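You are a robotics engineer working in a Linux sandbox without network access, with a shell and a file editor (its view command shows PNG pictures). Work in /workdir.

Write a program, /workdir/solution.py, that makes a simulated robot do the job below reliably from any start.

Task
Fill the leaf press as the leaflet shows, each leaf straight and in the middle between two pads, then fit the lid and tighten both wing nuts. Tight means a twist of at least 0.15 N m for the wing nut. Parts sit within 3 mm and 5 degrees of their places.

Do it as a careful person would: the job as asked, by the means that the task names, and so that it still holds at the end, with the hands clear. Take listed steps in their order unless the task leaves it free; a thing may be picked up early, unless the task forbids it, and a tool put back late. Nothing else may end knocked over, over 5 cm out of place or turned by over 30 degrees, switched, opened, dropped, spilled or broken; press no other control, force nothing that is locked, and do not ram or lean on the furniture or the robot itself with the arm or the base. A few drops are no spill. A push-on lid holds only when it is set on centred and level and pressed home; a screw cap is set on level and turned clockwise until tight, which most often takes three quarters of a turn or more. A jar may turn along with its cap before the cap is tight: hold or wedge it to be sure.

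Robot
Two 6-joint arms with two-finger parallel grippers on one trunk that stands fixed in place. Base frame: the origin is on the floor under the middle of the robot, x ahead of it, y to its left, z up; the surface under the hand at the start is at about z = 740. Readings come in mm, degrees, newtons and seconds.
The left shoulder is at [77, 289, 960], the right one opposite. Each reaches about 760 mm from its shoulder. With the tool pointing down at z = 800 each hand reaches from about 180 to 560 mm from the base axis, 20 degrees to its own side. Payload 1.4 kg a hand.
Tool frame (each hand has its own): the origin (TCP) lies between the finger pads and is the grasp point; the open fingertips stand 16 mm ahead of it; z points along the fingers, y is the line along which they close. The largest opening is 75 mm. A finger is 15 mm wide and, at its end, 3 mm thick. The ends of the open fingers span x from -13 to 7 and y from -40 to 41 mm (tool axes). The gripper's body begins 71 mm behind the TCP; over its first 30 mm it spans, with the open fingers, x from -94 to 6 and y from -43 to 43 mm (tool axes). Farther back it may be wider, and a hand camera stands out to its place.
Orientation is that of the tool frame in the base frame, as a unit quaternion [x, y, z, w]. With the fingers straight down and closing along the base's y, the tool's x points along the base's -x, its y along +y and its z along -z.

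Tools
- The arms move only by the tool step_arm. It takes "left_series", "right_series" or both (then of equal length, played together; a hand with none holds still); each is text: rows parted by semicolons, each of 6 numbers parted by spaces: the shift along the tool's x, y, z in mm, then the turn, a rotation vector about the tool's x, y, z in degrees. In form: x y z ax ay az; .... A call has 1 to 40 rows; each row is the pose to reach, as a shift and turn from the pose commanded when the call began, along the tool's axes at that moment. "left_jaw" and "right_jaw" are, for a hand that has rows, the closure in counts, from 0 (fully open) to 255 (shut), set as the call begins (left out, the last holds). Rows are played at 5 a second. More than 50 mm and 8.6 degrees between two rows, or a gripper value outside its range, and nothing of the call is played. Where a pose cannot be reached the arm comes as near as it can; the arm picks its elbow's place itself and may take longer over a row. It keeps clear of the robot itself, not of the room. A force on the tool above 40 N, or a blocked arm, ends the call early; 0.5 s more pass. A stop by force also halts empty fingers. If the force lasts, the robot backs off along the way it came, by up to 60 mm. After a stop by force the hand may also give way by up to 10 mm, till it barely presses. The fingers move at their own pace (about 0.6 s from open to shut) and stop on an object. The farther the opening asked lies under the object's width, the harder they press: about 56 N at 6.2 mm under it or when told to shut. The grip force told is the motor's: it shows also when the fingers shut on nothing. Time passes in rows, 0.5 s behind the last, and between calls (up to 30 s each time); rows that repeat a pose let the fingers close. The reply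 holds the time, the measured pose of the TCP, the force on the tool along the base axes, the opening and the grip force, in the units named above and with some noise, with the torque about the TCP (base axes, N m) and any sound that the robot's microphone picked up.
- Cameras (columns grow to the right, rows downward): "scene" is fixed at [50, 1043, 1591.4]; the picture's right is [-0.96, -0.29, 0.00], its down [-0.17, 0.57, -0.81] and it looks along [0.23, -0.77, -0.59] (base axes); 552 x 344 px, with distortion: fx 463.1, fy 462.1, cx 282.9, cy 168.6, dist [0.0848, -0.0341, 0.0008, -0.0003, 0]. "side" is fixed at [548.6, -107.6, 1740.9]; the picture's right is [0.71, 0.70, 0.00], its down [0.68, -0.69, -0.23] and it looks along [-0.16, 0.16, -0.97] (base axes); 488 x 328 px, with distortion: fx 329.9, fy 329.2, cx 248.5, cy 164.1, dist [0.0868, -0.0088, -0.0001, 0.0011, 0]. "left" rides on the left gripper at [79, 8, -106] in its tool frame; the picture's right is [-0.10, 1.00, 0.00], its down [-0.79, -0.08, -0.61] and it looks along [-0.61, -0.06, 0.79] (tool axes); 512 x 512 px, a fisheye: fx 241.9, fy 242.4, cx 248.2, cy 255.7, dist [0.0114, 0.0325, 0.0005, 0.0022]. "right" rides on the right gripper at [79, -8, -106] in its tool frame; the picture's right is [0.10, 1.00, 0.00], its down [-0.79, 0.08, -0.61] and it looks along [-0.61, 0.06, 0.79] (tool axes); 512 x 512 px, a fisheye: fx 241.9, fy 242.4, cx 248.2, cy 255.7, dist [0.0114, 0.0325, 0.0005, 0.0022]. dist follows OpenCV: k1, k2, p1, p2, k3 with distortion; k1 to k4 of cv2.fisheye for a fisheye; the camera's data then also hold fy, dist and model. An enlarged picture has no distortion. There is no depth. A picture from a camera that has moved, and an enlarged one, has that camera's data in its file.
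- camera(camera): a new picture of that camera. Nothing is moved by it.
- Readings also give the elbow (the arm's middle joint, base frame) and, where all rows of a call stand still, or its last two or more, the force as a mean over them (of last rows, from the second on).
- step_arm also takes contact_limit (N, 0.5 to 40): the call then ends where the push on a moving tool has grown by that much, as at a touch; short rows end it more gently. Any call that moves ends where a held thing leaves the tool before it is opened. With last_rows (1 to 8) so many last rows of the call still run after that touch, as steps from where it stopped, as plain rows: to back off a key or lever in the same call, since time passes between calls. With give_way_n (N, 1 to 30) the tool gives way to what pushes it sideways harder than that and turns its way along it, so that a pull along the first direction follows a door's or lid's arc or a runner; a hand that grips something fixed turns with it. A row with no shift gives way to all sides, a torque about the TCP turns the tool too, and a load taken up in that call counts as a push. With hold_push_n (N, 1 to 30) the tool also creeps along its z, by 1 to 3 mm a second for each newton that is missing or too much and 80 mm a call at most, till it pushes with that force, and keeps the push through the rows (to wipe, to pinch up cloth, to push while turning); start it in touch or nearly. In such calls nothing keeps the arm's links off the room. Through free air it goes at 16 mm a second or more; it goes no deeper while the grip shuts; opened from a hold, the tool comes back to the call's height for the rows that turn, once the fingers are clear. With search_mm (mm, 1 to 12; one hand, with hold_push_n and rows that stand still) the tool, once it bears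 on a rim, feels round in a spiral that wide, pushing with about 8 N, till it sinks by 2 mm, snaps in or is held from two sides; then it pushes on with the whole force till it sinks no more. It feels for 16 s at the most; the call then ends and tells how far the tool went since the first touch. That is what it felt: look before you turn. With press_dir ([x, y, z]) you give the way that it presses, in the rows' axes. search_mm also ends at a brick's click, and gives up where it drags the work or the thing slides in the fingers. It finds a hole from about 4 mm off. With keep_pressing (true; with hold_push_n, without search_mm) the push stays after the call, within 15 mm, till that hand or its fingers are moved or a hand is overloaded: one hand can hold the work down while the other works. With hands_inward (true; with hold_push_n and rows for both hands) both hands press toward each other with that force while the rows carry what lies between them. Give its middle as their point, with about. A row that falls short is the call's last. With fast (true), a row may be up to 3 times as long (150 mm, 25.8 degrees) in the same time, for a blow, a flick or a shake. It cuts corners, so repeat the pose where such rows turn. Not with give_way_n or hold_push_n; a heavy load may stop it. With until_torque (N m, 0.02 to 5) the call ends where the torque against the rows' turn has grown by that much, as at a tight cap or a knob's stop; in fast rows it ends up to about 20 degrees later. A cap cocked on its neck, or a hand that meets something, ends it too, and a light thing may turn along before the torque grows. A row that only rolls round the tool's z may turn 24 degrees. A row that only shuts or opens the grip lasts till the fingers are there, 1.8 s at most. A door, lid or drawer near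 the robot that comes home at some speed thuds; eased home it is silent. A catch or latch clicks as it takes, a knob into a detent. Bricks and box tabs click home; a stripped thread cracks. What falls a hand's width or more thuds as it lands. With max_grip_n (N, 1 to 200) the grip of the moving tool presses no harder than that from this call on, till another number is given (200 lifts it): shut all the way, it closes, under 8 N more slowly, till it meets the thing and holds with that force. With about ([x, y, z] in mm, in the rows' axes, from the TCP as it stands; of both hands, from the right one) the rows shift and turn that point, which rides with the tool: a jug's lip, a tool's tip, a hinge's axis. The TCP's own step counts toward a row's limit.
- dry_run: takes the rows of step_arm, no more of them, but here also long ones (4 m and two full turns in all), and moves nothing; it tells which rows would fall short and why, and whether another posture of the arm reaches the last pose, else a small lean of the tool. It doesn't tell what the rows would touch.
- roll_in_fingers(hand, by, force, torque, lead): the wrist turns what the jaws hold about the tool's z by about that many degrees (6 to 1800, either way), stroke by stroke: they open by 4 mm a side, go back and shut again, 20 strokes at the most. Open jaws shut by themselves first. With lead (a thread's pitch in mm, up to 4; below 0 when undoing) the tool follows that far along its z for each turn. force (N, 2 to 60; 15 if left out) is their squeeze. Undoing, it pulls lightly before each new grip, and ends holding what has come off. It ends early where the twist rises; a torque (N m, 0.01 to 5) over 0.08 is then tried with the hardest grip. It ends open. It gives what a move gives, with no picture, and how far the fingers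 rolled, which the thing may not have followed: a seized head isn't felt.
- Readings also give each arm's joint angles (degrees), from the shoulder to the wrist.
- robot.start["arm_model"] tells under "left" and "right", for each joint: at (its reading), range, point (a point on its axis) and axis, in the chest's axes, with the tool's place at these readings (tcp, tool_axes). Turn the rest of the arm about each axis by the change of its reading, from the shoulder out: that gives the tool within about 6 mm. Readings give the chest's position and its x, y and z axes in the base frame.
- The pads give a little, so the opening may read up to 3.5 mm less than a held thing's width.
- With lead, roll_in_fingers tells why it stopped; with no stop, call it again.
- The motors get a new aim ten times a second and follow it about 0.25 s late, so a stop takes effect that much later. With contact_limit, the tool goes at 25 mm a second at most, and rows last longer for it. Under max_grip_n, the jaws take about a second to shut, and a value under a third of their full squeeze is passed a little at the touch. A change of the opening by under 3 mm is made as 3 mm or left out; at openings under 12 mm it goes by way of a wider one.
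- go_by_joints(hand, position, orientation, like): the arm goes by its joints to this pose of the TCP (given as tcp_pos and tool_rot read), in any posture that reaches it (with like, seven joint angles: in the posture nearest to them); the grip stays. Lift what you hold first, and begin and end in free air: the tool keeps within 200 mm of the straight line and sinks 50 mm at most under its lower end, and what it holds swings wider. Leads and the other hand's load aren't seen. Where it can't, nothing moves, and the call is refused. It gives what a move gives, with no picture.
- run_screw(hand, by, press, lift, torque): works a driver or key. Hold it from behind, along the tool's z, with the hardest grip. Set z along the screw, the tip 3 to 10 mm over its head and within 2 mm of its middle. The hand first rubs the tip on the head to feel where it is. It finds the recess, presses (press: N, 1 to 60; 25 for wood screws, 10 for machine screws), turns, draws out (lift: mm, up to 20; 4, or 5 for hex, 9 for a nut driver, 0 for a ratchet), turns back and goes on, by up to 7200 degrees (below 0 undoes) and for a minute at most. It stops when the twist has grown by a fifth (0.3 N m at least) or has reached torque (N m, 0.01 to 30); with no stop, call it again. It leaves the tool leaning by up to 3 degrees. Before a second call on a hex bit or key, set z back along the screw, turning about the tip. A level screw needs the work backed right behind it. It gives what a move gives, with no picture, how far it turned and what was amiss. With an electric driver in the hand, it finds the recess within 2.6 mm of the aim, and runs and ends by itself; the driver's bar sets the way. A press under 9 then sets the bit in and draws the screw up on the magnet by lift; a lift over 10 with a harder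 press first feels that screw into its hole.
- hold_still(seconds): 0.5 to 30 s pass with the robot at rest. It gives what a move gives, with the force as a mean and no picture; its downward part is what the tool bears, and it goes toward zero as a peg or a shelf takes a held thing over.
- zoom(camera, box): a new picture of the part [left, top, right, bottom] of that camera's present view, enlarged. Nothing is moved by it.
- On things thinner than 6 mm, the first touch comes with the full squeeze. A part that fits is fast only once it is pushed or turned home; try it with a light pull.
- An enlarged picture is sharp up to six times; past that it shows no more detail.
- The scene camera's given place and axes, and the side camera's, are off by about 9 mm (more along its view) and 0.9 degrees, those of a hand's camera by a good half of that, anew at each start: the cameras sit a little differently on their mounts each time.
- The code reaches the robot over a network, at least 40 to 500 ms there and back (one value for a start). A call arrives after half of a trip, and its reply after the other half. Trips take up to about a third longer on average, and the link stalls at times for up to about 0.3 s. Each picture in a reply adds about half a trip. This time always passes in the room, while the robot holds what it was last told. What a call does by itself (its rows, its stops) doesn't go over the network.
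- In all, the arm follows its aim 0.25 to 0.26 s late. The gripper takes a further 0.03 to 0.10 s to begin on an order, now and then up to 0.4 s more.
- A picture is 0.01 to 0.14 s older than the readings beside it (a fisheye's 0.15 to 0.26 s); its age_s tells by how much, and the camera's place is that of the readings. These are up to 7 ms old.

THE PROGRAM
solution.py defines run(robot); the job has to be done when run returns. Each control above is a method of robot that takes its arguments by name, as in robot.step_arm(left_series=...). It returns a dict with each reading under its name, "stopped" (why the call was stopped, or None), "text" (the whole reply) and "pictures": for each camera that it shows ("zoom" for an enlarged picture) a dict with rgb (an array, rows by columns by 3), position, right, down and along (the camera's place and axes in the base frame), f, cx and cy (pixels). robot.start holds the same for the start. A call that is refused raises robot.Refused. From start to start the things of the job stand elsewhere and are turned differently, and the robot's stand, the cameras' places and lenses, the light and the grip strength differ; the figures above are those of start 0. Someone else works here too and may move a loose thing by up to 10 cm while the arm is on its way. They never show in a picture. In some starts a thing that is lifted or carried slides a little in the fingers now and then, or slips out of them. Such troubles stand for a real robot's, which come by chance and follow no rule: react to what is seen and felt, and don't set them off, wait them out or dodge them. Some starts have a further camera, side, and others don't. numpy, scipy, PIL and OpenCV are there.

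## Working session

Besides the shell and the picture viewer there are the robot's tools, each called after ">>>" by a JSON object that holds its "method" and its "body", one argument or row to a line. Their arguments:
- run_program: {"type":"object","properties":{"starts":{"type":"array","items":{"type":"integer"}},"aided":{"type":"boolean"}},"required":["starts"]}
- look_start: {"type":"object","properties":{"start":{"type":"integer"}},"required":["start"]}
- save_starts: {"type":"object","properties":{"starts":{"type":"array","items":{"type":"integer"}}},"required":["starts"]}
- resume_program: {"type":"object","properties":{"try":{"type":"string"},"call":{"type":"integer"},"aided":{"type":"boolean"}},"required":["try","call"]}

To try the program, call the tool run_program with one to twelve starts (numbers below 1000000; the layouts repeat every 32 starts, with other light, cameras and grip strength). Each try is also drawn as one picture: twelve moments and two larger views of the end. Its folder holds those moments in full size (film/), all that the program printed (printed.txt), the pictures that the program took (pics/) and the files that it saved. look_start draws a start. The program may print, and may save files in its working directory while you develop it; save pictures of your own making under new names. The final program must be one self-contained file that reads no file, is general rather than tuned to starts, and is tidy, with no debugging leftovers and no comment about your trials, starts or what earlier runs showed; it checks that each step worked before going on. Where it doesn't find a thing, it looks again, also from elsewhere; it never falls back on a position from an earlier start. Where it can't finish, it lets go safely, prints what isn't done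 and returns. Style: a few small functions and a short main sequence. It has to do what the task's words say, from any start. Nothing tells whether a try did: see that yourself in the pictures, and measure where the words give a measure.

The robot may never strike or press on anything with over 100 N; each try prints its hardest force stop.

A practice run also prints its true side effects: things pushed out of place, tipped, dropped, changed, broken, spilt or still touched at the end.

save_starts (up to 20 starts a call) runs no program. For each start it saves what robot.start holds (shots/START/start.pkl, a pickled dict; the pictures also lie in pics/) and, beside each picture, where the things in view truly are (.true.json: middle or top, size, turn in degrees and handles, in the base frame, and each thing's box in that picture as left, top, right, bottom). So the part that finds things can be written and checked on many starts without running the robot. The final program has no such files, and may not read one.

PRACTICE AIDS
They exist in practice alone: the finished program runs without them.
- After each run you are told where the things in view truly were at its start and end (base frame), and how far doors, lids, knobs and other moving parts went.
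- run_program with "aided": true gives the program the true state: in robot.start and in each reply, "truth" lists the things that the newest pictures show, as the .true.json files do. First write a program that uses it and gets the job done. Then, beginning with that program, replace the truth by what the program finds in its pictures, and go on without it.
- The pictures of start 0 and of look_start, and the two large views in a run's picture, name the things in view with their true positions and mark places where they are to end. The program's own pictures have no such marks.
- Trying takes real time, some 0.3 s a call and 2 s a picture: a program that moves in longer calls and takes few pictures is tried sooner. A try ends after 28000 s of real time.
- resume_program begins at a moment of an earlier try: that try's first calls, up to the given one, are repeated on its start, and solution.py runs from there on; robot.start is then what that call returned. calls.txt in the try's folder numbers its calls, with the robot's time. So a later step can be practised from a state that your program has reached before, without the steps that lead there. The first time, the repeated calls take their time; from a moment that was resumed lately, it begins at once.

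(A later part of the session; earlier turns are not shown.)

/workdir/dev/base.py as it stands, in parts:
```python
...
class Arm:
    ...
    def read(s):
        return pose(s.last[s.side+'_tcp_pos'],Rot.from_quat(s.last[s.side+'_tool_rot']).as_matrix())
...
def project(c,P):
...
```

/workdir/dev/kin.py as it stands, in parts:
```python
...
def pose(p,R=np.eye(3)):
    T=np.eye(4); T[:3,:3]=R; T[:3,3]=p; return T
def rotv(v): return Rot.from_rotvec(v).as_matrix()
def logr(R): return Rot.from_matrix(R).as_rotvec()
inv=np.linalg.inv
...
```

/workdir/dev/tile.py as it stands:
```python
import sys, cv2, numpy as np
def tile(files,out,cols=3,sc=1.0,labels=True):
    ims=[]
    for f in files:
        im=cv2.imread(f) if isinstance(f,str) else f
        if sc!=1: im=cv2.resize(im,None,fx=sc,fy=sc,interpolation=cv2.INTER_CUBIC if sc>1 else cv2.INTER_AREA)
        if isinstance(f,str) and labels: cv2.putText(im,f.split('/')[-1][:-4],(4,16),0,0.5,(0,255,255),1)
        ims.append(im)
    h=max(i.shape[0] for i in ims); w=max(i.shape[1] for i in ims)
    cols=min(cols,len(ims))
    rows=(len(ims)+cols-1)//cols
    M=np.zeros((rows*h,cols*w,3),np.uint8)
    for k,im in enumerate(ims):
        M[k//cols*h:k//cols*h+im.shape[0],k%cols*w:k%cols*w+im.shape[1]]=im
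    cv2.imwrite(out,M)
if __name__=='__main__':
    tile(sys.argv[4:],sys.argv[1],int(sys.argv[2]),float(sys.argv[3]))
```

>>> {"method": "run_program", "body": {
  "starts": [0],
  "aided": true
}}

```text
start 0: the program ran to its end; ended at 122 s after 109 calls; force stops 0; side effects: none; picture: runs/004_start0/film.png
truly, at the start (base frame, mm): press base middle [344.0, 53.0, 769.0], turned -7.0 degrees; blotting pad middle [379.0, 247.0, 754.0], turned -76.0 degrees; red oak leaf middle [353.0, -104.0, 753.0], turned -108.0 degrees; blotting pad middle [461.0, 268.0, 754.0], turned -76.0 degrees; yellow beech leaf middle [433.0, -130.0, 753.0], turned -108.0 degrees; blotting pad middle [544.0, 289.0, 754.0], turned -76.0 degrees; green salal leaf middle [272.0, -77.0, 753.0], turned -108.0 degrees; blotting pad middle [626.0, 310.0, 754.0], turned -76.0 degrees; press lid middle [514.0, -156.0, 758.0], turned -108.0 degrees; wing nut middle [418.0, 127.0, 750.0], turned -93.0 degrees; wing nut middle [477.0, 35.0, 746.0], turned -25.0 degrees; leaf rest middle [393.0, -117.0, 746.0], turned -108.0 degrees; pad rest middle [502.0, 279.0, 746.0], turned -76.0 degrees; leaf press leaflet middle [741.0, -59.0, 873.0], turned -99.0 degrees
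truly, at the end (base frame, mm): press base middle [344.0, 53.0, 769.0], turned -7.0 degrees; blotting pad middle [379.0, 247.0, 754.0], turned -76.0 degrees; red oak leaf middle [353.0, -104.0, 753.0], turned -108.0 degrees; blotting pad middle [461.0, 268.0, 754.0], turned -76.0 degrees; yellow beech leaf middle [433.0, -130.0, 753.0], turned -108.0 degrees; blotting pad middle [544.0, 289.0, 754.0], turned -76.0 degrees; green salal leaf middle [272.0, -77.0, 753.0], turned -108.0 degrees; blotting pad middle [626.0, 310.0, 754.0], turned -76.0 degrees; press lid middle [514.0, -156.0, 758.0], turned -108.0 degrees; wing nut middle [418.0, 127.0, 750.0], turned -93.0 degrees; wing nut middle [477.0, 35.0, 746.0], turned -25.0 degrees; leaf rest middle [393.0, -117.0, 746.0], turned -108.0 degrees; pad rest middle [502.0, 279.0, 746.0], turned -76.0 degrees; leaf press leaflet middle [741.0, -59.0, 873.0], turned -99.0 degrees
, -20) [-0.2   1.1   0.7  -0.03 -0.62 -0.22] [-3.0, 0.8, -0.3] [34.2 54.3 61.1 82.1 81.3 25.6] fk-read [-0.2  0.  -0.1]
(0, 0, 820, -7, 0) [ 1.    0.4  -0.8  -0.08  0.58 -0.11] [0.7, -1.1, -0.4] [37.3 39.3 89.3 51.9 89.6 30.2] fk-read [-0.   0.2 -0.6]
0 0.5 [-0.2   0.9  -2.    0.04  0.69 -0.11] [0.7, 0.0, -0.1]
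0 0.5 [-0.7   0.8  -2.    0.04  0.69 -0.11] [0.1, 0.0, -0.1]
0 0.5 [-1.2   0.8  -2.    0.04  0.69 -0.11] [-0.7, -0.8, 0.7]
0 0.5 [-1.5   1.2  -2.    0.04  0.69 -0.11] [0.6, -0.8, 0.1]
0 1 [-1.1   0.4  -1.2  -0.09  0.46  0.  ] [-0.1, 1.0, -0.6]
0 1 [-0.3   0.5  -0.2  -0.21  0.36  0.12] [-1.6, 1.4, 0.0]
0 -0.5 [ 0.   -0.1  -0.2  -0.33  0.25  0.  ] [-0.1, 0.6, -0.5]
0 -0.5 [ 0.1  -0.5  -0.1  -0.33  0.25 -0.11] [-1.1, -0.1, -0.6]
0 -0.5 [-0.2  -0.3  -0.7  -0.2   0.47 -0.11] [-0.5, 0.0, 0.4]
0 -0.5 [ 0.3  -0.4  -0.7  -0.2   0.47 -0.11] [-0.4, 0.4, -0.5]
0 -1 [ 0.8   0.   -1.2  -0.2   0.47 -0.11] [0.5, -0.2, 0.4]
0 -1 [ 0.    1.1  -1.6  -0.08  0.58 -0.11] [1.4, -0.4, 0.5]
1 0.5 [ 0.2   0.9  -1.5  -0.08  0.58 -0.11] [1.0, 0.0, -0.2]
1 0.5 [ 0.2   0.4  -1.5  -0.08  0.58 -0.11] [-0.4, 0.5, -0.7]
1 0.5 [-1.    0.9  -2.   -0.08  0.58 -0.11] [-0.2, 1.0, -0.3]
1 0.5 [-1.    0.4  -2.   -0.08  0.58 -0.11] [0.2, -0.1, 0.5]
1 1 [-0.8   0.3  -2.3   0.03  0.57  0.  ] [-0.6, 0.2, -0.1]
1 1 [-1.1  -0.2  -2.    0.03  0.57  0.12] [-1.0, -0.1, -1.1]
1 -0.5 [-1.1   0.1  -1.9   0.03  0.57  0.  ] [0.1, 0.0, -0.9]
1 -0.5 [-1.1   0.6  -1.9   0.03  0.57  0.  ] [-0.3, 0.3, -0.2]
1 -0.5 [-1.5   0.6  -2.    0.03  0.57  0.  ] [-0.4, -0.3, 0.1]
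1 -0.5 [-1.5   1.1  -1.9   0.03  0.57  0.  ] [-0.3, -0.1, -1.6]
1 -1 [-1.5   1.4  -1.8  -0.09  0.46 -0.11] [-0.4, 1.4, -0.6]
1 -1 [-0.6   1.1  -0.6  -0.09  0.35 -0.11] [-0.9, 0.6, 0.9]
2 0.5 [-0.6   0.9  -0.8  -0.09  0.35 -0.11] [0.2, 1.1, 0.1]
2 0.5 [ 0.    0.6  -0.6  -0.21  0.36 -0.11] [-0.1, -0.3, 0.2]
2 0.5 [-0.1   0.7  -1.   -0.09  0.35 -0.11] [-0.1, 0.5, -0.3]
2 0.5 [-0.1   0.7  -1.5  -0.09  0.35 -0.11] [-0.2, 0.7, 0.4]
2 1 [-0.3   1.4  -1.9  -0.09  0.46 -0.11] [-0.6, 0.5, 1.0]
2 1 [-1.    1.4  -2.4   0.03  0.57 -0.11] [-0.9, 0.7, -0.4]
2 -0.5 [-0.7   1.3  -1.8  -0.09  0.46 -0.11] [-0.9, 0.3, -0.3]
2 -0.5 [-0.7   1.2  -1.3  -0.09  0.46 -0.11] [0.7, 0.1, 0.2]
2 -0.5 [-0.6   1.2  -0.9  -0.09  0.46 -0.11] [0.5, -0.2, -0.3]
2 -0.5 [-0.6   1.1  -0.4  -0.09  0.46 -0.11] [-0.6, 0.2, -0.3]
2 -1 [-0.9   0.4   0.5  -0.2   0.47 -0.11] [0.9, 0.0, -0.4]
2 -1 [-0.2   0.2   1.3  -0.21  0.36 -0.11] [-0.4, 0.2, 0.2]
[-2.7  -2.2  -0.1  -0.31  0.32 -0.4 ]
```

```bash
cd /workdir; d=$(ls -d runs/* | tail -1); ls $d; cat $d/printed.txt; ls $d/pics | grep png | tail -12
```

```text
calls.txt
film
film.png
log.pkl
pics
printed.txt
solution.py
(0, 0, 880, -7, 0) [-0.5   3.2   1.2   0.    0.    0.23] [-1.3, 1.1, 0.3] [37.3 33.5 83.7 62.7 90.  30.5] fk-read [ 0.1 -0.4  0. ]
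(0, 0, 820, -7, 0) [-0.1   1.4   3.5  -0.25 -0.33  0.23] [-1.0, 0.3, 0.7] [37.4 37.7 90.6 51.2 90.  30.6] fk-read [ 0.5 -0.1  0.1]
(0, 60, 820, -7, 0) [-2.    0.6  -0.8   0.36  0.32 -0.11] [0.6, -0.3, -0.6] [ 30.5  32.1 101.2  47.2  90.1  23.5] fk-read [-0.1  0.3  0.2]
(0, 0, 820, -7, 0) [-0.1   3.3  -0.6  -0.13 -0.22 -0.22] [-0.8, -0.8, 0.2] [37.3 38.  91.1 50.6 90.  30.1] fk-read [-0.  -0.3  0.2]
(0, -60, 820, -7, 0) [ 0.1   1.7  -0.1  -0.24 -0.21 -0.22] [-1.0, 0.7, 1.1] [43.4 46.5 76.  57.2 89.9 36.3] fk-read [0.2 0.2 0.4]
(0, 0, 820, -7, 0) [-1.1   1.2  -1.4   0.25  0.33  0.  ] [1.1, -0.4, -0.6] [37.6 38.8 90.2 51.4 90.  30.5] fk-read [-0.2 -0.1 -0.4]
(60, 0, 820, -7, 0) [-0.5   0.4   2.6  -0.02 -0.34 -0.11] [-0.9, 0.5, -0.1] [33.1 48.8 71.2 59.7 90.1 26.1] fk-read [ 0.  -0.2  0.3]
(0, 0, 820, -7, 0) [-1.1   2.4  -1.7   0.25  0.33 -0.22] [0.0, -0.4, -0.6] [37.5 38.7 90.4 51.4 90.  30.3] fk-read [-0.5 -0.1 -0.1]
(-60, 0, 820, -7, 0) [-0.8   1.5  -0.7   0.25  0.33 -0.11] [0.1, -0.2, -1.2] [ 43.2  29.9 104.7  45.8  89.9  36.1] fk-read [ 0.1 -0.2  0.3]
(0, 0, 820, -7, 0) [-0.6  -0.2  -0.9  -0.13 -0.22 -0.11] [-1.0, 1.0, -0.3] [37.7 38.3 90.6 50.8 90.  30.6] fk-read [-0.1 -0.1  0.5]
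(0, 0, 830, 40, 0) [-0.5  -1.2  -1.    0.24  0.33 -0.74] [1.1, -0.6, 0.0] [34.7 32.8 97.5 50.1 90.  74.1] fk-read [ 0.7 -0.1  0.1]
(0, 0, 820, -7, 0) [ 0.5   0.1   1.5  -0.13 -0.22  0.23] [-0.3, 1.4, -0.3] [37.6 38.3 90.1 51.4 90.  30.8] fk-read [-0.4 -0.4  0.2]
(0, 0, 830, -60, 0) [ 0.2   0.7  -2.4   0.21  0.14  0.16] [1.1, -0.7, -0.4] [ 42.9  39.   87.5  53.7  90.1 -16.9] fk-read [-0.   0.1  0. ]
(0, 0, 820, -7, 0) [-0.5   1.1  -2.    0.12  0.11 -0.34] [0.0, -0.8, -0.3] [37.6 38.8 90.3 51.2 90.  30.3] fk-read [-0.6 -0.  -0.2]
(0, 0, 830, -110, 0) [ 0.3   1.4  -1.9   0.15  0.38  0.3 ] [0.8, -0.6, 0.2] [ 46.7  34.2  95.5  50.7  89.8 -63. ] fk-read [ 0.   0.3 -0.3]
(0, 0, 840, -40, 30) [-0.7   0.   -2.2   0.47  0.54 -0.76] [-0.3, -0.6, 0.0] [ 41.2  15.5 123.5  11.7  90.2   0.3] fk-read [-0.3 -0.3  0. ]
(0, 0, 840, -7, 20) [-0.1   0.    0.8  -0.2   0.16 -0.37] [-1.3, 0.8, -0.3] [ 42.2  22.5 110.   30.9 101.   33.3] fk-read [ 0.1  0.3 -0.4]
(0, 0, 850, -7, -20) [-0.2   1.1   0.7  -0.03 -0.62 -0.22] [-3.0, 0.8, -0.3] [34.2 54.3 61.1 82.1 81.3 25.6] fk-read [-0.2  0.  -0.1]
(0, 0, 820, -7, 0) [ 1.    0.4  -0.8  -0.08  0.58 -0.11] [0.7, -1.1, -0.4] [37.3 39.3 89.3 51.9 89.6 30.2] fk-read [-0.   0.2 -0.6]
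0 0.5 [-0.2   0.9  -2.    0.04  0.69 -0.11] [0.7, 0.0, -0.1]
0 0.5 [-0.7   0.8  -2.    0.04  0.69 -0.11] [0.1, 0.0, -0.1]
0 0.5 [-1.2   0.8  -2.    0.04  0.69 -0.11] [-0.7, -0.8, 0.7]
0 0.5 [-1.5   1.2  -2.    0.04  0.69 -0.11] [0.6, -0.8, 0.1]
0 1 [-1.1   0.4  -1.2  -0.09  0.46  0.  ] [-0.1, 1.0, -0.6]
0 1 [-0.3   0.5  -0.2  -0.21  0.36  0.12] [-1.6, 1.4, 0.0]
0 -0.5 [ 0.   -0.1  -0.2  -0.33  0.25  0.  ] [-0.1, 0.6, -0.5]
0 -0.5 [ 0.1  -0.5  -0.1  -0.33  0.25 -0.11] [-1.1, -0.1, -0.6]
0 -0.5 [-0.2  -0.3  -0.7  -0.2   0.47 -0.11] [-0.5, 0.0, 0.4]
0 -0.5 [ 0.3  -0.4  -0.7  -0.2   0.47 -0.11] [-0.4, 0.4, -0.5]
0 -1 [ 0.8   0.   -1.2  -0.2   0.47 -0.11] [0.5, -0.2, 0.4]
0 -1 [ 0.    1.1  -1.6  -0.08  0.58 -0.11] [1.4, -0.4, 0.5]
1 0.5 [ 0.2   0.9  -1.5  -0.08  0.58 -0.11] [1.0, 0.0, -0.2]
1 0.5 [ 0.2   0.4  -1.5  -0.08  0.58 -0.11] [-0.4, 0.5, -0.7]
1 0.5 [-1.    0.9  -2.   -0.08  0.58 -0.11] [-0.2, 1.0, -0.3]
1 0.5 [-1.    0.4  -2.   -0.08  0.58 -0.11] [0.2, -0.1, 0.5]
1 1 [-0.8   0.3  -2.3   0.03  0.57  0.  ] [-0.6, 0.2, -0.1]
1 1 [-1.1  -0.2  -2.    0.03  0.57  0.12] [-1.0, -0.1, -1.1]
1 -0.5 [-1.1   0.1  -1.9   0.03  0.57  0.  ] [0.1, 0.0, -0.9]
1 -0.5 [-1.1   0.6  -1.9   0.03  0.57  0.  ] [-0.3, 0.3, -0.2]
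1 -0.5 [-1.5   0.6  -2.    0.03  0.57  0.  ] [-0.4, -0.3, 0.1]
1 -0.5 [-1.5   1.1  -1.9   0.03  0.57  0.  ] [-0.3, -0.1, -1.6]
1 -1 [-1.5   1.4  -1.8  -0.09  0.46 -0.11] [-0.4, 1.4, -0.6]
1 -1 [-0.6   1.1  -0.6  -0.09  0.35 -0.11] [-0.9, 0.6, 0.9]
2 0.5 [-0.6   0.9  -0.8  -0.09  0.35 -0.11] [0.2, 1.1, 0.1]
2 0.5 [ 0.    0.6  -0.6  -0.21  0.36 -0.11] [-0.1, -0.3, 0.2]
2 0.5 [-0.1   0.7  -1.   -0.09  0.35 -0.11] [-0.1, 0.5, -0.3]
2 0.5 [-0.1   0.7  -1.5  -0.09  0.35 -0.11] [-0.2, 0.7, 0.4]
2 1 [-0.3   1.4  -1.9  -0.09  0.46 -0.11] [-0.6, 0.5, 1.0]
2 1 [-1.    1.4  -2.4   0.03  0.57 -0.11] [-0.9, 0.7, -0.4]
2 -0.5 [-0.7   1.3  -1.8  -0.09  0.46 -0.11] [-0.9, 0.3, -0.3]
2 -0.5 [-0.7   1.2  -1.3  -0.09  0.46 -0.11] [0.7, 0.1, 0.2]
2 -0.5 [-0.6   1.2  -0.9  -0.09  0.46 -0.11] [0.5, -0.2, -0.3]
2 -0.5 [-0.6   1.1  -0.4  -0.09  0.46 -0.11] [-0.6, 0.2, -0.3]
2 -1 [-0.9   0.4   0.5  -0.2   0.47 -0.11] [0.9, 0.0, -0.4]
2 -1 [-0.2   0.2   1.3  -0.21  0.36 -0.11] [-0.4, 0.2, 0.2]
[-2.7  -2.2  -0.1  -0.31  0.32 -0.4 ]
068_zoom.png
114_scene.png
115_zoom.png
117_right.png
118_zoom.png
121_right.png
122_zoom.png
123_left.png
124_zoom.png
127_right.png
128_zoom.png
129_zoom.png
```

```bash
cd /workdir; d=runs/004_start0/pics; python3 dev/tile.py view/a.png 3 1 $d/115_zoom.png $d/117_right.png $d/118_zoom.png $d/122_zoom.png $d/123_left.png $d/124_zoom.png $d/127_right.png $d/128_zoom.png $d/129_zoom.png; ls $d | grep png | head -20; python3 dev/tile.py view/b.png 4 0.8 $(ls $d/*zoom.png | head -19 | sed -n '1p;2p;3p;7p;11p;13p;16p;18p')
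```

```text
000_left.png
000_right.png
000_scene.png
000_side.png
003_left.png
004_zoom.png
007_left.png
008_zoom.png
010_left.png
011_zoom.png
014_left.png
015_zoom.png
017_left.png
018_zoom.png
021_left.png
022_zoom.png
024_left.png
025_zoom.png
028_left.png
029_zoom.png
```

View /workdir/view/a.png

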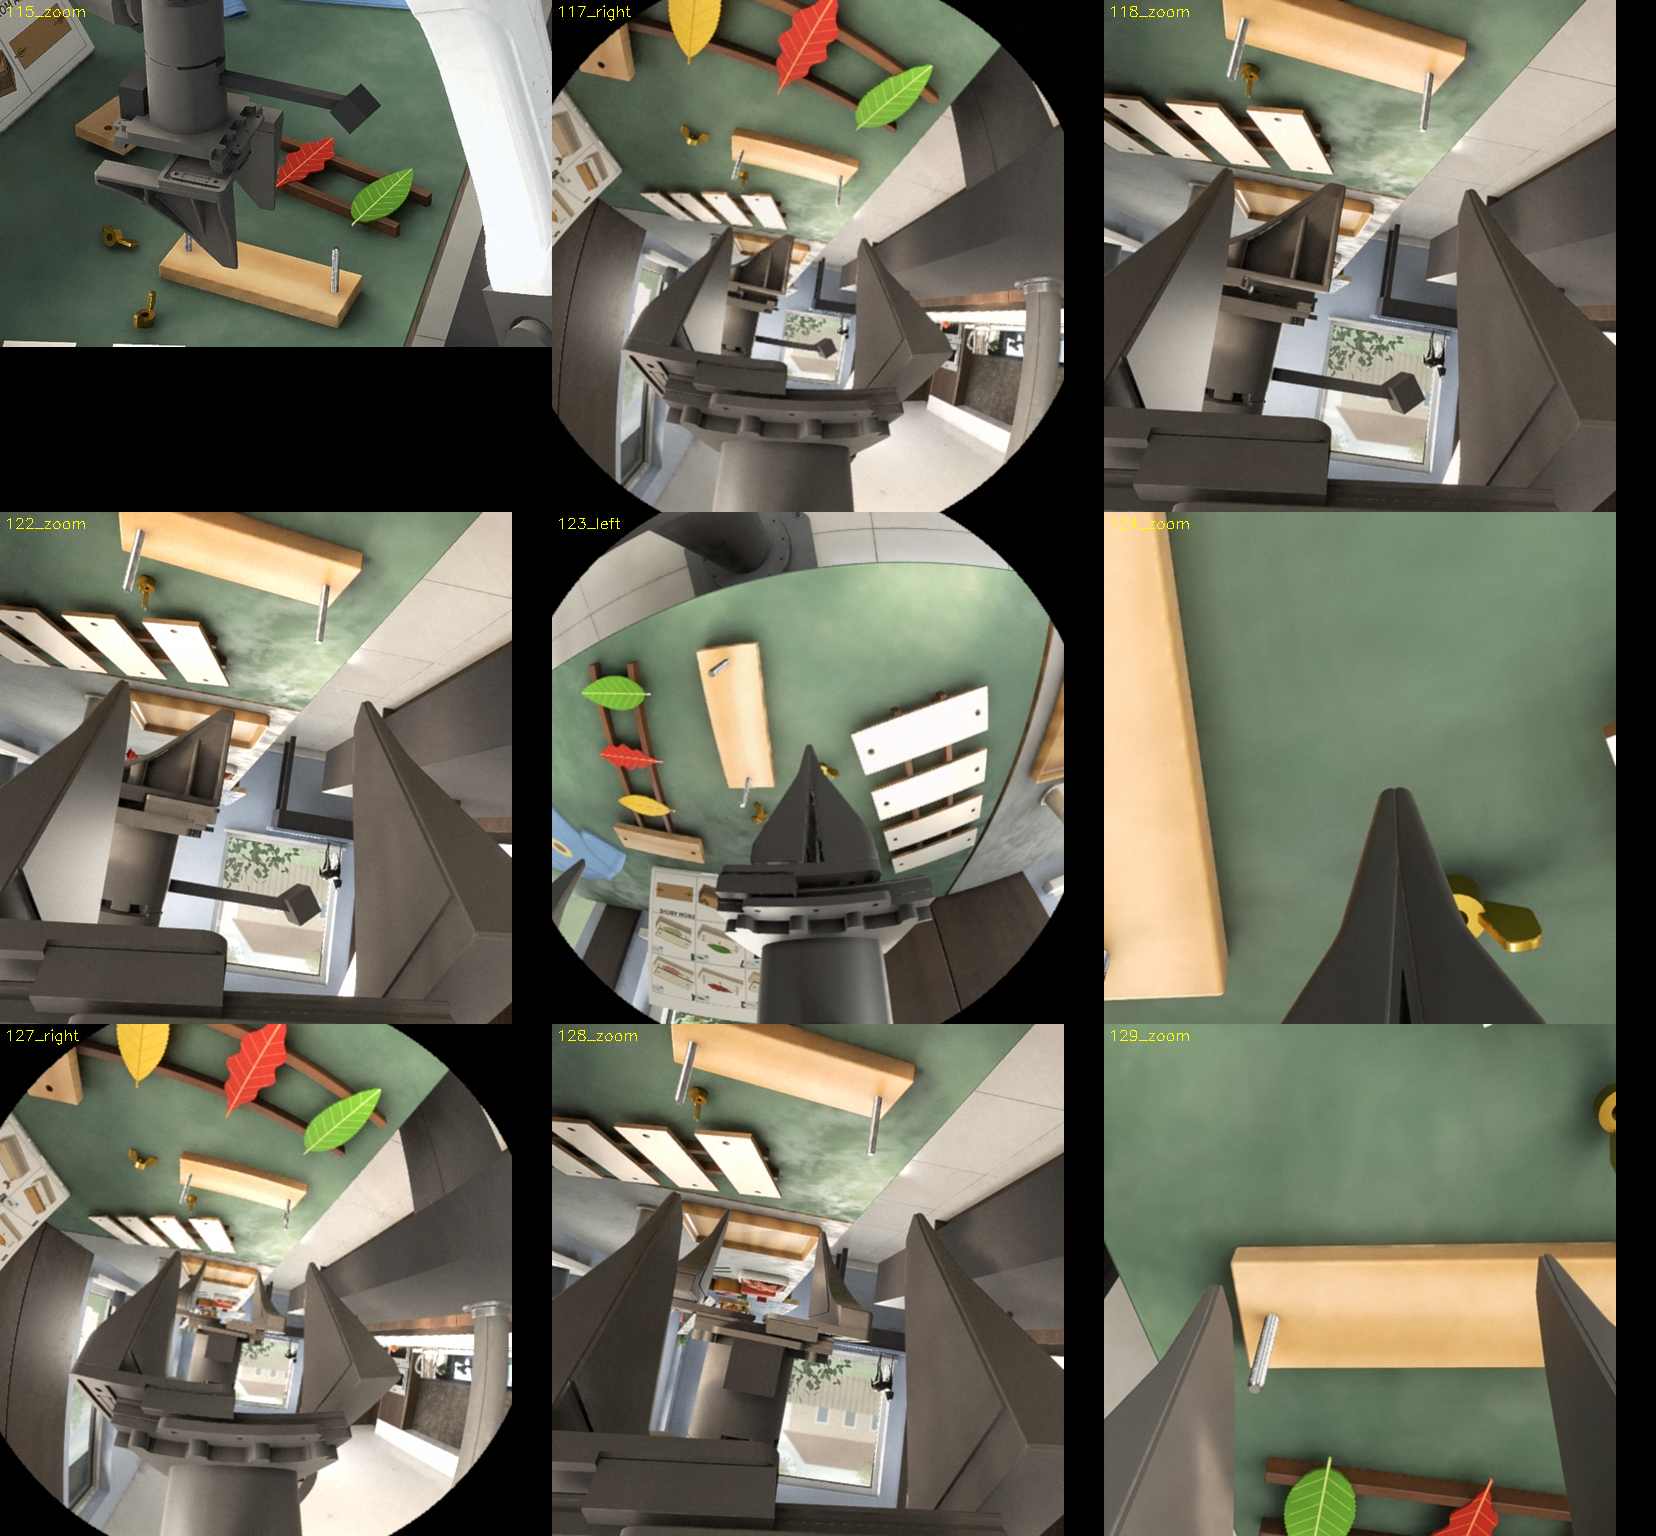

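View /workdir/view/b.png

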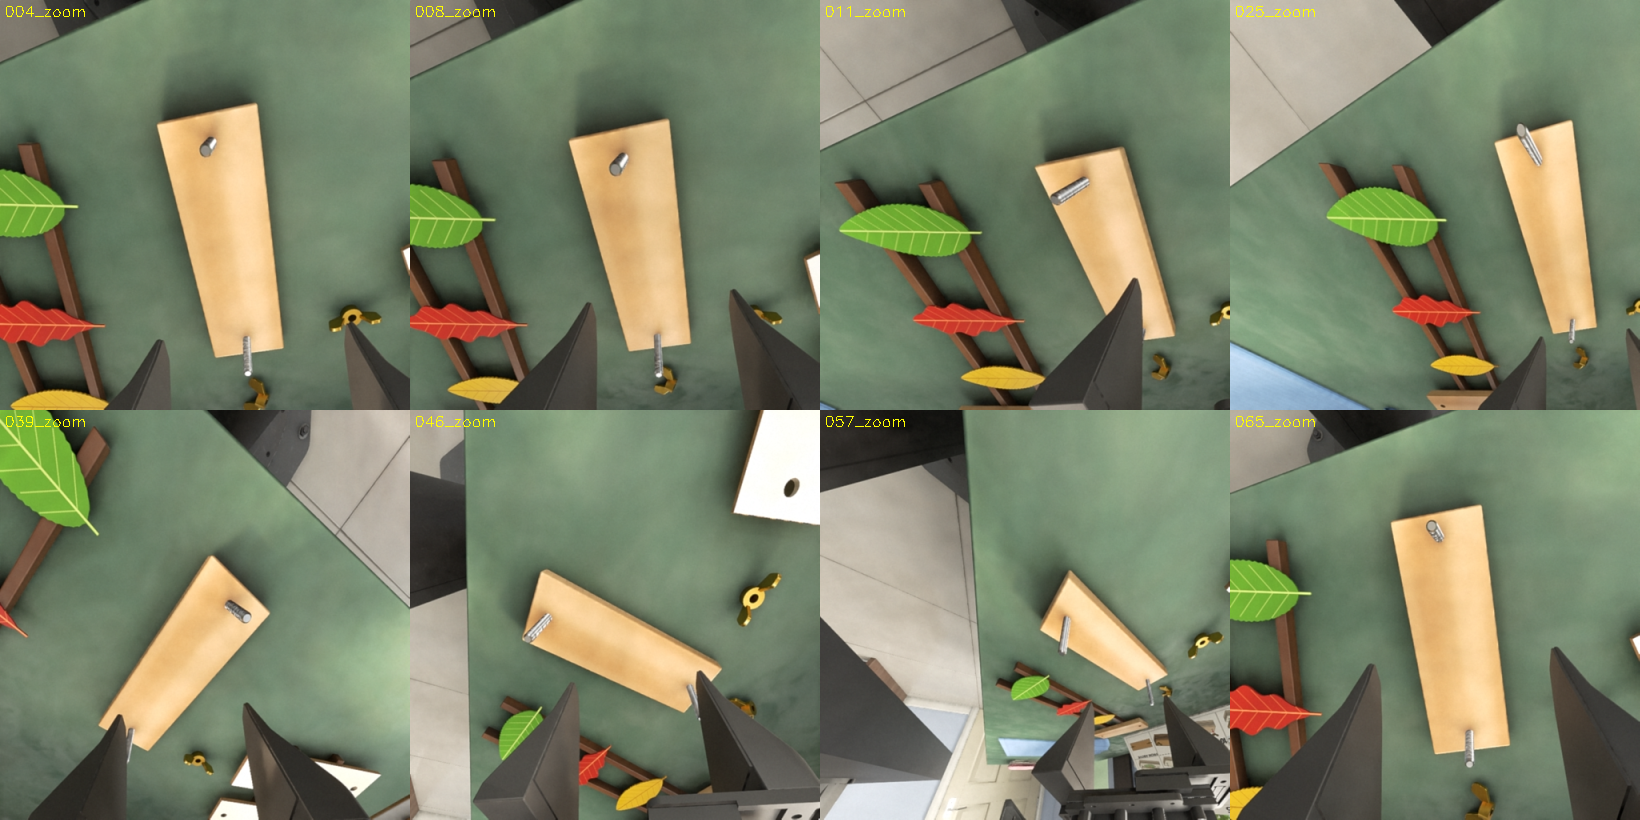

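```bash
cd /workdir; cat > dev/vis.py <<'E'
import sys; sys.path.insert(0,'/workdir/dev')
from kin import *
import cv2, pickle
exec(open('/workdir/dev/base.py').read())
def campose(c):
    return pose(c['position'],Rot.from_matrix(np.array([c['right'],c['down'],c['along']]).T).as_matrix())
def proj(c,X):
    d=dict(c); d.update(position=np.zeros(3),right=[1,0,0],down=[0,1,0],along=[0,0,1]); return project(d,X)
def app(T,P): return np.asarray(P)@T[:3,:3].T+T[:3,3]
def seg(a,b,step=3,inset=1.5):
    a,b=np.array(a,float),np.array(b,float); L=np.linalg.norm(b-a); d=(b-a)/L
    t=np.linspace(inset,L-inset,max(2,int(L/step)))
    return a+t[:,None]*d,np.tile(d,(len(t),1))
def box_edges(eye,lo,hi):
    lo,hi=np.array(lo,float),np.array(hi,float); out=[]
    for k in range(3):
        i,j=(k+1)%3,(k+2)%3
        for si in(0,1):
            for sj in(0,1):
                a=lo.copy(); a[i]=(lo,hi)[si][i]; a[j]=(lo,hi)[sj][j]; b=a.copy(); b[k]=hi[k]
                vi=(eye[i]-a[i])*(2*si-1)>0; vj=(eye[j]-a[j])*(2*sj-1)>0
                if vi!=vj: out.append(seg(a,b))
    return out
def cyl_edges(eye,c,r,z0,z1):
    d=eye[:2]-c; L=np.linalg.norm(d); a0=np.arctan2(d[1],d[0]); out=[]
    h=np.arccos(min(1,r/L))
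    for s in(-1,1):
        p=c+r*np.array([np.cos(a0+s*h),np.sin(a0+s*h)]); out.append(seg([*p,z0],[*p,z1],2))
    a=np.linspace(a0+h,a0+2*np.pi-h,9)[1:-1]
    out.append((np.c_[c[0]+r*np.cos(a),c[1]+r*np.sin(a),0*a+z1],np.c_[-np.sin(a),np.cos(a),0*a]))
    return out
def sample(img,uv):
    return cv2.remap(img,uv[...,0].astype(np.float32),uv[...,1].astype(np.float32),cv2.INTER_LINEAR,borderMode=cv2.BORDER_REPLICATE)
def draw(c,uv,col=(255,0,255),im=None,sc=2):
    if im is None: im=cv2.resize(c['rgb'][:,:,::-1],None,fx=sc,fy=sc,interpolation=cv2.INTER_CUBIC)
    for u in uv.reshape(-1,2):
        if np.all(np.abs(u)<5000): cv2.circle(im,tuple(int(x) for x in np.round((u+.5)*sc-.5)),1,col,-1)
    return im
E
cat > dev/cal1.py <<'E'
from vis import *
from tile import tile
from scipy.optimize import least_squares, minimize
log=pickle.load(open('runs/004_start0/log.pkl','rb'))
B=pose([344,53,740],rotv([0,0,np.radians(-7)]))
geo=dict(h=14,bx=65,br=3,bz=58,L=80,W=28)
def edges(eye,g):
    E=box_edges(eye,[-g['L'],-g['W'],0],[g['L'],g['W'],g['h']])
    for s in(-1,1): E+=cyl_edges(eye,np.array([s*g['bx'],0]),g['br'],g['h']+3,g['bz'])
    return np.vstack([e[0] for e in E]),np.vstack([e[1] for e in E])
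def dT(x): return pose(x[:3],rotv(x[3:]/100))
ims=[];res=[]
for l in log:
    c=l['zoom']; rgb=c['rgb'].astype(np.float32); T=inv(campose(c))@B
    wood=((rgb[...,0]-rgb[...,1]>8)&(rgb[...,0]>170)&(rgb[...,2]>rgb[...,0]*.4)&(rgb[...,0]-rgb[...,2]>35)).astype(np.float32)
    wood=cv2.GaussianBlur(wood,(0,0),2)
    g=np.mgrid[-88:89:4,-36:37:4].reshape(2,-1).T; w=np.where((abs(g[:,0])<80)&(abs(g[:,1])<28),1,-1); G=np.c_[g,0*g[:,0]+14]
    best=max(((sample(wood,proj(c,app(T@pose([dx,dy,0],rotv([0,0,a/57.3])),G))[None])[0]@w,dx,dy,a) for dx in range(-24,25,3) for dy in range(-24,25,3) for a in(-4,-2,0,2,4)))
    T=T@pose([best[1],best[2],0],rotv([0,0,best[3]/57.3]))
    img=cv2.GaussianBlur(rgb,(0,0),.7)
    for rng in(14,10,7,5,3,3):
        P,D=edges(inv(T)[:3,3],geo)
        uv=proj(c,app(T,P)); t=proj(c,app(T,P+.1*D))-uv; n=t[:,::-1]*[1,-1]/np.linalg.norm(t,axis=1)[:,None]
        s=np.arange(-rng-1,rng+1.1,.5); prof=sample(img,uv[:,None]+s[None,:,None]*n[:,None])
        gr=np.linalg.norm(prof[:,2:]-prof[:,:-2],axis=2); s=s[1:-1]
        k=np.clip(np.argmax(gr*np.exp(-.5*(s/rng/1.2)**2),1),1,len(s)-2); i=np.arange(len(k))
        a,b,d=gr[i,k-1],gr[i,k],gr[i,k+1]; off=s[k]+.25*np.clip((a-d)/np.minimum(a-2*b+d,-1e-3),-2,2)
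        ok=b>10; tgt=uv+off[:,None]*n
        f=lambda x:((proj(c,app(T@dT(x),P[ok]))-tgt[ok])*n[ok]).sum(1)
        r=least_squares(lambda x:np.r_[f(x),x*.02],np.zeros(6),loss='cauchy',f_scale=rng/6); T=T@dT(r.x)
    im=draw(c,tgt[ok],(0,255,0)); ims.append(draw(c,proj(c,app(T,P)),im=im))
    Ct=B@inv(T); Cn=campose(c)
    print(l['tag'],np.round(Ct[:3,3]-Cn[:3,3],1),np.round(np.degrees(logr(Ct[:3,:3]@Cn[:3,:3].T)),2),'res',np.round(np.median(abs(r.fun)),2))
    res.append(dict(T=T,**l))
pickle.dump(res,open('dev/cal1.pkl','wb'))
tile([ims[i] for i in(1,2,12,15)],'view/a.png',2,.8)
E
python3 dev/cal1.py
```

```text
(0, 0, 880, -7, 0) [5.9 6.3 6.7] [ 0.8   2.64 -4.18] res 0.31
(0, 0, 820, -7, 0) [3.9 6.6 6. ] [ 1.04  2.25 -4.18] res 0.28
(0, 60, 820, -7, 0) [ 5.2 -0.8 11.7] [ 2.77  3.13 -4.7 ] res 0.32
(0, 0, 820, -7, 0) [5.1 6.5 6.5] [ 1.08  2.48 -4.32] res 0.31
(0, -60, 820, -7, 0) [7.1 7.3 7.1] [ 0.72  2.88 -3.61] res 0.41
(0, 0, 820, -7, 0) [3.7 5.8 6.7] [ 1.08  2.61 -4.46] res 0.3
(60, 0, 820, -7, 0) [2.6 3.7 5.4] [ 1.16  2.27 -4.23] res 0.23
(0, 0, 820, -7, 0) [4.7 6.4 6.7] [ 1.11  2.64 -4.3 ] res 0.3
(-60, 0, 820, -7, 0) [1.5 8.  4.4] [ 0.87  1.61 -4.07] res 0.19
(0, 0, 820, -7, 0) [3.9 5.4 6.8] [ 1.08  2.5  -4.52] res 0.29
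(0, 0, 830, 40, 0) [ 1.4 15.1 13.4] [-3.96  2.14 -4.29] res 0.22
(0, 0, 820, -7, 0) [5.  6.1 6.9] [ 1.12  2.58 -4.24] res 0.32
(0, 0, 830, -60, 0) [9.9 9.8 4.5] [ 0.95  2.49 -4.36] res 0.3
(0, 0, 820, -7, 0) [3.4 5.5 6.7] [ 1.15  2.58 -4.56] res 0.32
(0, 0, 830, -110, 0) [4.5 2.5 4.9] [ 2.99  0.33 -3.51] res 0.39
(0, 0, 840, -40, 30) [5.  8.7 6. ] [ 4.32  1.44 -5.12] res 0.28
(0, 0, 840, -7, 20) [ 0.2 10.5  2.6] [ 2.03  1.89 -4.34] res 0.22
(0, 0, 850, -7, -20) [5.9 3.2 6.6] [-0.65  2.19 -3.68] res 0.29
(0, 0, 820, -7, 0) [5.1 6.5 6.7] [ 1.03  2.69 -4.26] res 0.32
```

View /workdir/view/a.png

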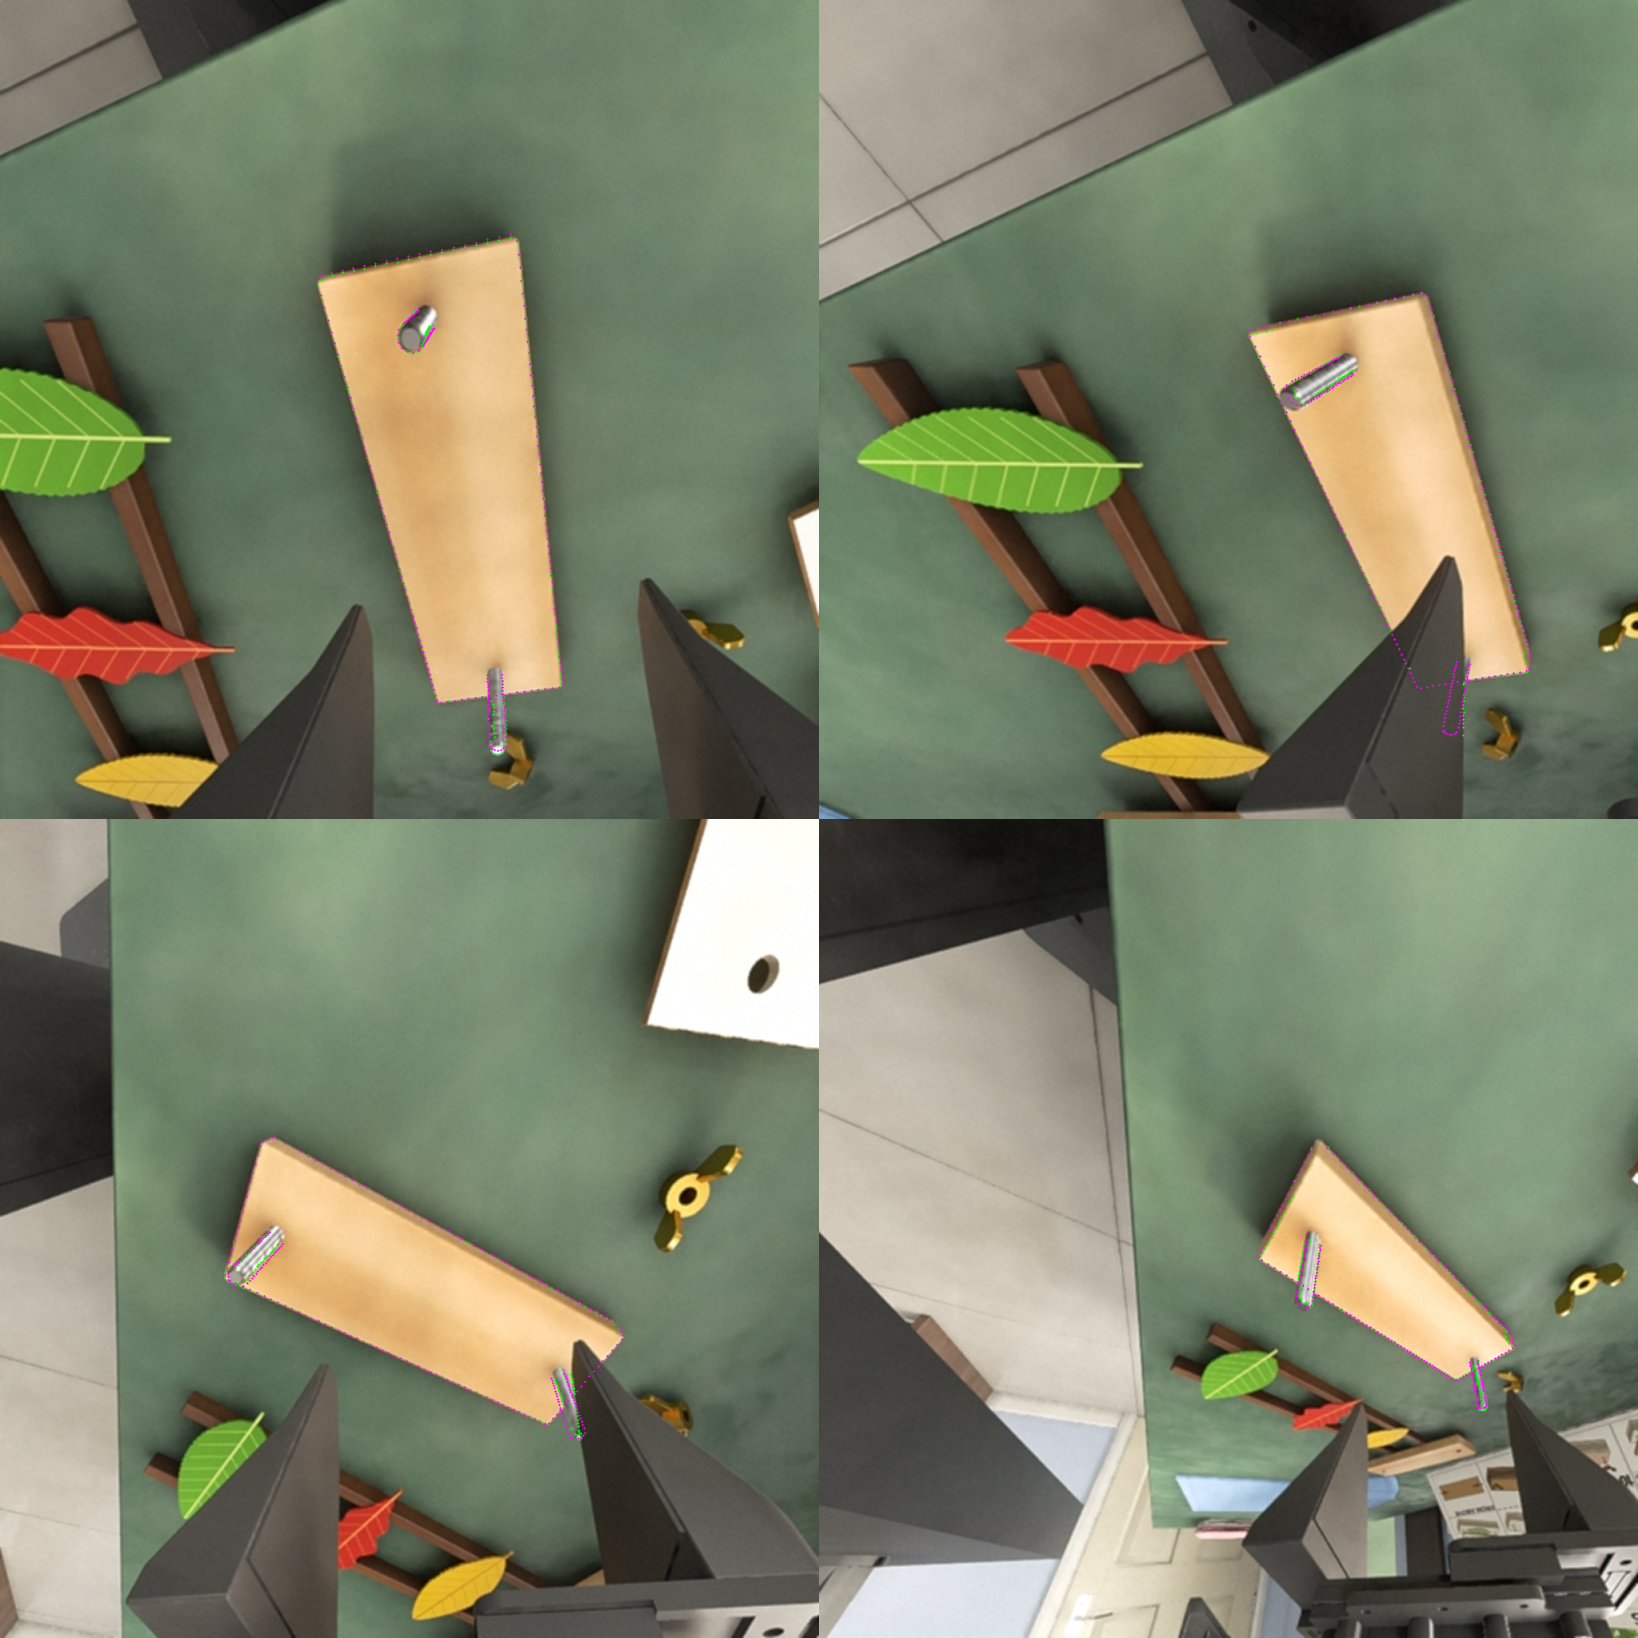

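```bash
cd /workdir; cat > dev/cal2.py <<'E'
from vis import *
from tile import tile
from scipy.optimize import least_squares
log=pickle.load(open('dev/cal1.pkl','rb'))
B=pose([344,53,740],rotv([0,0,np.radians(-7)]))
geo=dict(h=14,bx=65,br=3,bz=58,L=80,W=28)
def seg(a,b,step=3,inset=1.5):
    a,b=np.array(a,float),np.array(b,float); L=np.linalg.norm(b-a); d=(b-a)/L
    t=np.linspace(inset,L-inset,40 if L>100 else 15 if L>25 else 4)
    return a+t[:,None]*d,np.tile(d,(len(t),1))
import vis; vis.seg=seg
def edges(eye,g):
    E=box_edges(eye,[-g['L'],-g['W'],0],[g['L'],g['W'],g['h']])
    for s in(-1,1): E+=cyl_edges(eye,np.array([s*g['bx'],0]),g['br'],g['h']+3,g['bz'])
    return np.vstack([e[0] for e in E]),np.vstack([e[1] for e in E])
def dT(x): return pose(x[:3],rotv(x[3:]/100))
def match(l,geo,rng):
    c=l['zoom'];T=l['T']; rgb=cv2.GaussianBlur(c['rgb'].astype(np.float32),(0,0),.7)
    img=rgb@np.array([[1,-1,0],[0,.7,-.7],[.05,.05,.05]],np.float32).T
    eye=inv(T)[:3,3]
    P,D=edges(eye,geo)
    uv=proj(c,app(T,P)); t=proj(c,app(T,P+.1*D))-uv; n=t[:,::-1]*[1,-1]/np.linalg.norm(t,axis=1)[:,None]
    s=np.arange(-rng-1,rng+1.1,.5); prof=sample(img,uv[:,None]+s[None,:,None]*n[:,None])
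    gr=np.linalg.norm(prof[:,2:]-prof[:,:-2],axis=2); s=s[1:-1]
    k=np.clip(np.argmax(gr*np.exp(-.5*(s/rng/1.2)**2),1),1,len(s)-2); i=np.arange(len(k))
    a,b,d=gr[i,k-1],gr[i,k],gr[i,k+1]; off=s[k]+.25*np.clip((a-d)/np.minimum(a-2*b+d,-1e-3),-2,2)
    ok=b>5; return eye,ok,uv+off[:,None]*n,n
keys=['h','bx','br','bz','W']
for it in range(4):
    M=[match(l,geo,4 if it<2 else 3) for l in log]
    def f(x):
        g=dict(geo); g.update({k:geo[k]+x[i] for i,k in enumerate(keys)}); out=[]
        for j,(l,(eye,ok,tgt,n)) in enumerate(zip(log,M)):
            P,_=edges(eye,g); out.append(((proj(l['zoom'],app(l['T']@dT(x[5+6*j:11+6*j]),P))-tgt)*n).sum(1)[ok])
        return np.concatenate(out)
    r=least_squares(f,np.zeros(5+6*len(log)),loss='cauchy',f_scale=.4,max_nfev=8)
    for i,k in enumerate(keys): geo[k]+=r.x[i]
    for j,l in enumerate(log): l['T']=l['T']@dT(r.x[5+6*j:11+6*j])
    print({k:round(float(v),2) for k,v in geo.items()},np.median(abs(r.fun)))
for l in log:
    Ct=B@inv(l['T']); Cn=campose(l['zoom'])
    print(l['tag'],np.round(Ct[:3,3]-Cn[:3,3],1),np.round(np.degrees(logr(Ct[:3,:3]@Cn[:3,:3].T)),2),np.round(app(Cn@l['T'],[0,0,58]),2), np.round((inv(l['read'])@Cn)[:3,3],1))
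pickle.dump(log,open('dev/cal2.pkl','wb'))
E
time python3 dev/cal2.py
```

```text
{'h': 12.1, 'bx': 65.94, 'br': 2.95, 'bz': 56.16, 'L': 80.0, 'W': 28.1} 0.12244692783688332
{'h': 12.09, 'bx': 66.0, 'br': 2.94, 'bz': 56.11, 'L': 80.0, 'W': 28.1} 0.10833158960473738
{'h': 12.04, 'bx': 65.99, 'br': 2.94, 'bz': 56.07, 'L': 80.0, 'W': 28.1} 0.10914874509158422
{'h': 12.09, 'bx': 65.99, 'br': 2.94, 'bz': 56.11, 'L': 80.0, 'W': 28.1} 0.10804778474297995
(0, 0, 880, -7, 0) [1.4 5.8 2.5] [ 0.86  1.62 -3.95] [349.75  49.93 798.15] [  79.4    8.5 -105.3]
(0, 0, 820, -7, 0) [1.6 6.6 3.1] [ 1.01  1.68 -4.01] [348.02  49.67 797.7 ] [  79.     8.3 -105.3]
(0, 60, 820, -7, 0) [0.5 4.3 4.3] [ 0.91  1.9  -4.28] [353.8   52.9  797.71] [  79.1    8.3 -105.7]
(0, 0, 820, -7, 0) [2.1 6.4 2.6] [ 0.98  1.63 -4.02] [347.42  49.94 798.11] [  79.4    8.2 -105.6]
(0, -60, 820, -7, 0) [2.7 7.9 2.3] [ 0.86  1.57 -4.02] [342.49  48.46 797.27] [  79.2    8.4 -105.5]
(0, 0, 820, -7, 0) [0.8 5.8 2.7] [ 0.99  1.75 -4.2 ] [348.73  50.9  798.14] [  79.2    8.2 -105.1]
(60, 0, 820, -7, 0) [-0.4  5.   2.9] [ 0.79  1.41 -4.15] [349.36  47.76 795.96] [  79.1    8.2 -105.3]
(0, 0, 820, -7, 0) [1.8 6.5 2.5] [ 0.96  1.78 -4.01] [347.95  49.95 798.39] [  79.3    8.3 -105.4]
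(-60, 0, 820, -7, 0) [2.7 7.2 2.4] [ 1.05  1.77 -4.  ] [346.8   53.11 800.31] [  79.2    8.2 -105.3]
(0, 0, 820, -7, 0) [0.9 5.6 2.6] [ 0.88  1.61 -4.24] [348.26  51.36 798.02] [  79.3    8.3 -105.4]
(0, 0, 830, 40, 0) [-2.   3.3  2.1] [ 0.09  1.43 -4.35] [346.04  54.66 797.5 ] [  78.7    7.6 -105.3]
(0, 0, 820, -7, 0) [1.8 6.3 2.8] [ 0.94  1.66 -3.95] [347.5   50.02 797.85] [  79.2    8.2 -105.6]
(0, 0, 830, -60, 0) [6.1 7.8 2. ] [ 1.38  1.58 -4.  ] [347.33  44.11 798.82] [  79.9    8.2 -105.2]
(0, 0, 820, -7, 0) [0.7 5.5 2.7] [ 1.01  1.77 -4.29] [348.92  51.23 798.2 ] [  79.2    8.1 -105.3]
(0, 0, 830, -110, 0) [ 8.7  5.6 -0.1] [ 1.79  1.29 -3.96] [344.06  40.48 799.82] [  80.2    8.  -105.4]
(0, 0, 840, -40, 30) [ 1.5  9.2 -1.1] [ 3.22  0.42 -4.35] [350.25  45.6  804.99] [  79.9    8.2 -105.7]
(0, 0, 840, -7, 20) [0.3 8.4 0.3] [ 2.63  1.84 -4.19] [349.46  47.6  802.69] [  79.5    8.5 -105.2]
(0, 0, 850, -7, -20) [2.8 3.6 3.7] [-0.75  1.46 -3.63] [346.87  54.13 795.03] [  78.6    8.7 -105.7]
(0, 0, 820, -7, 0) [1.9 6.6 2.6] [ 0.89  1.74 -3.98] [347.67  49.74 798.11] [  79.1    8.2 -105.1]
real	0m20.675s
user	0m24.328s
sys	0m0.092s
```

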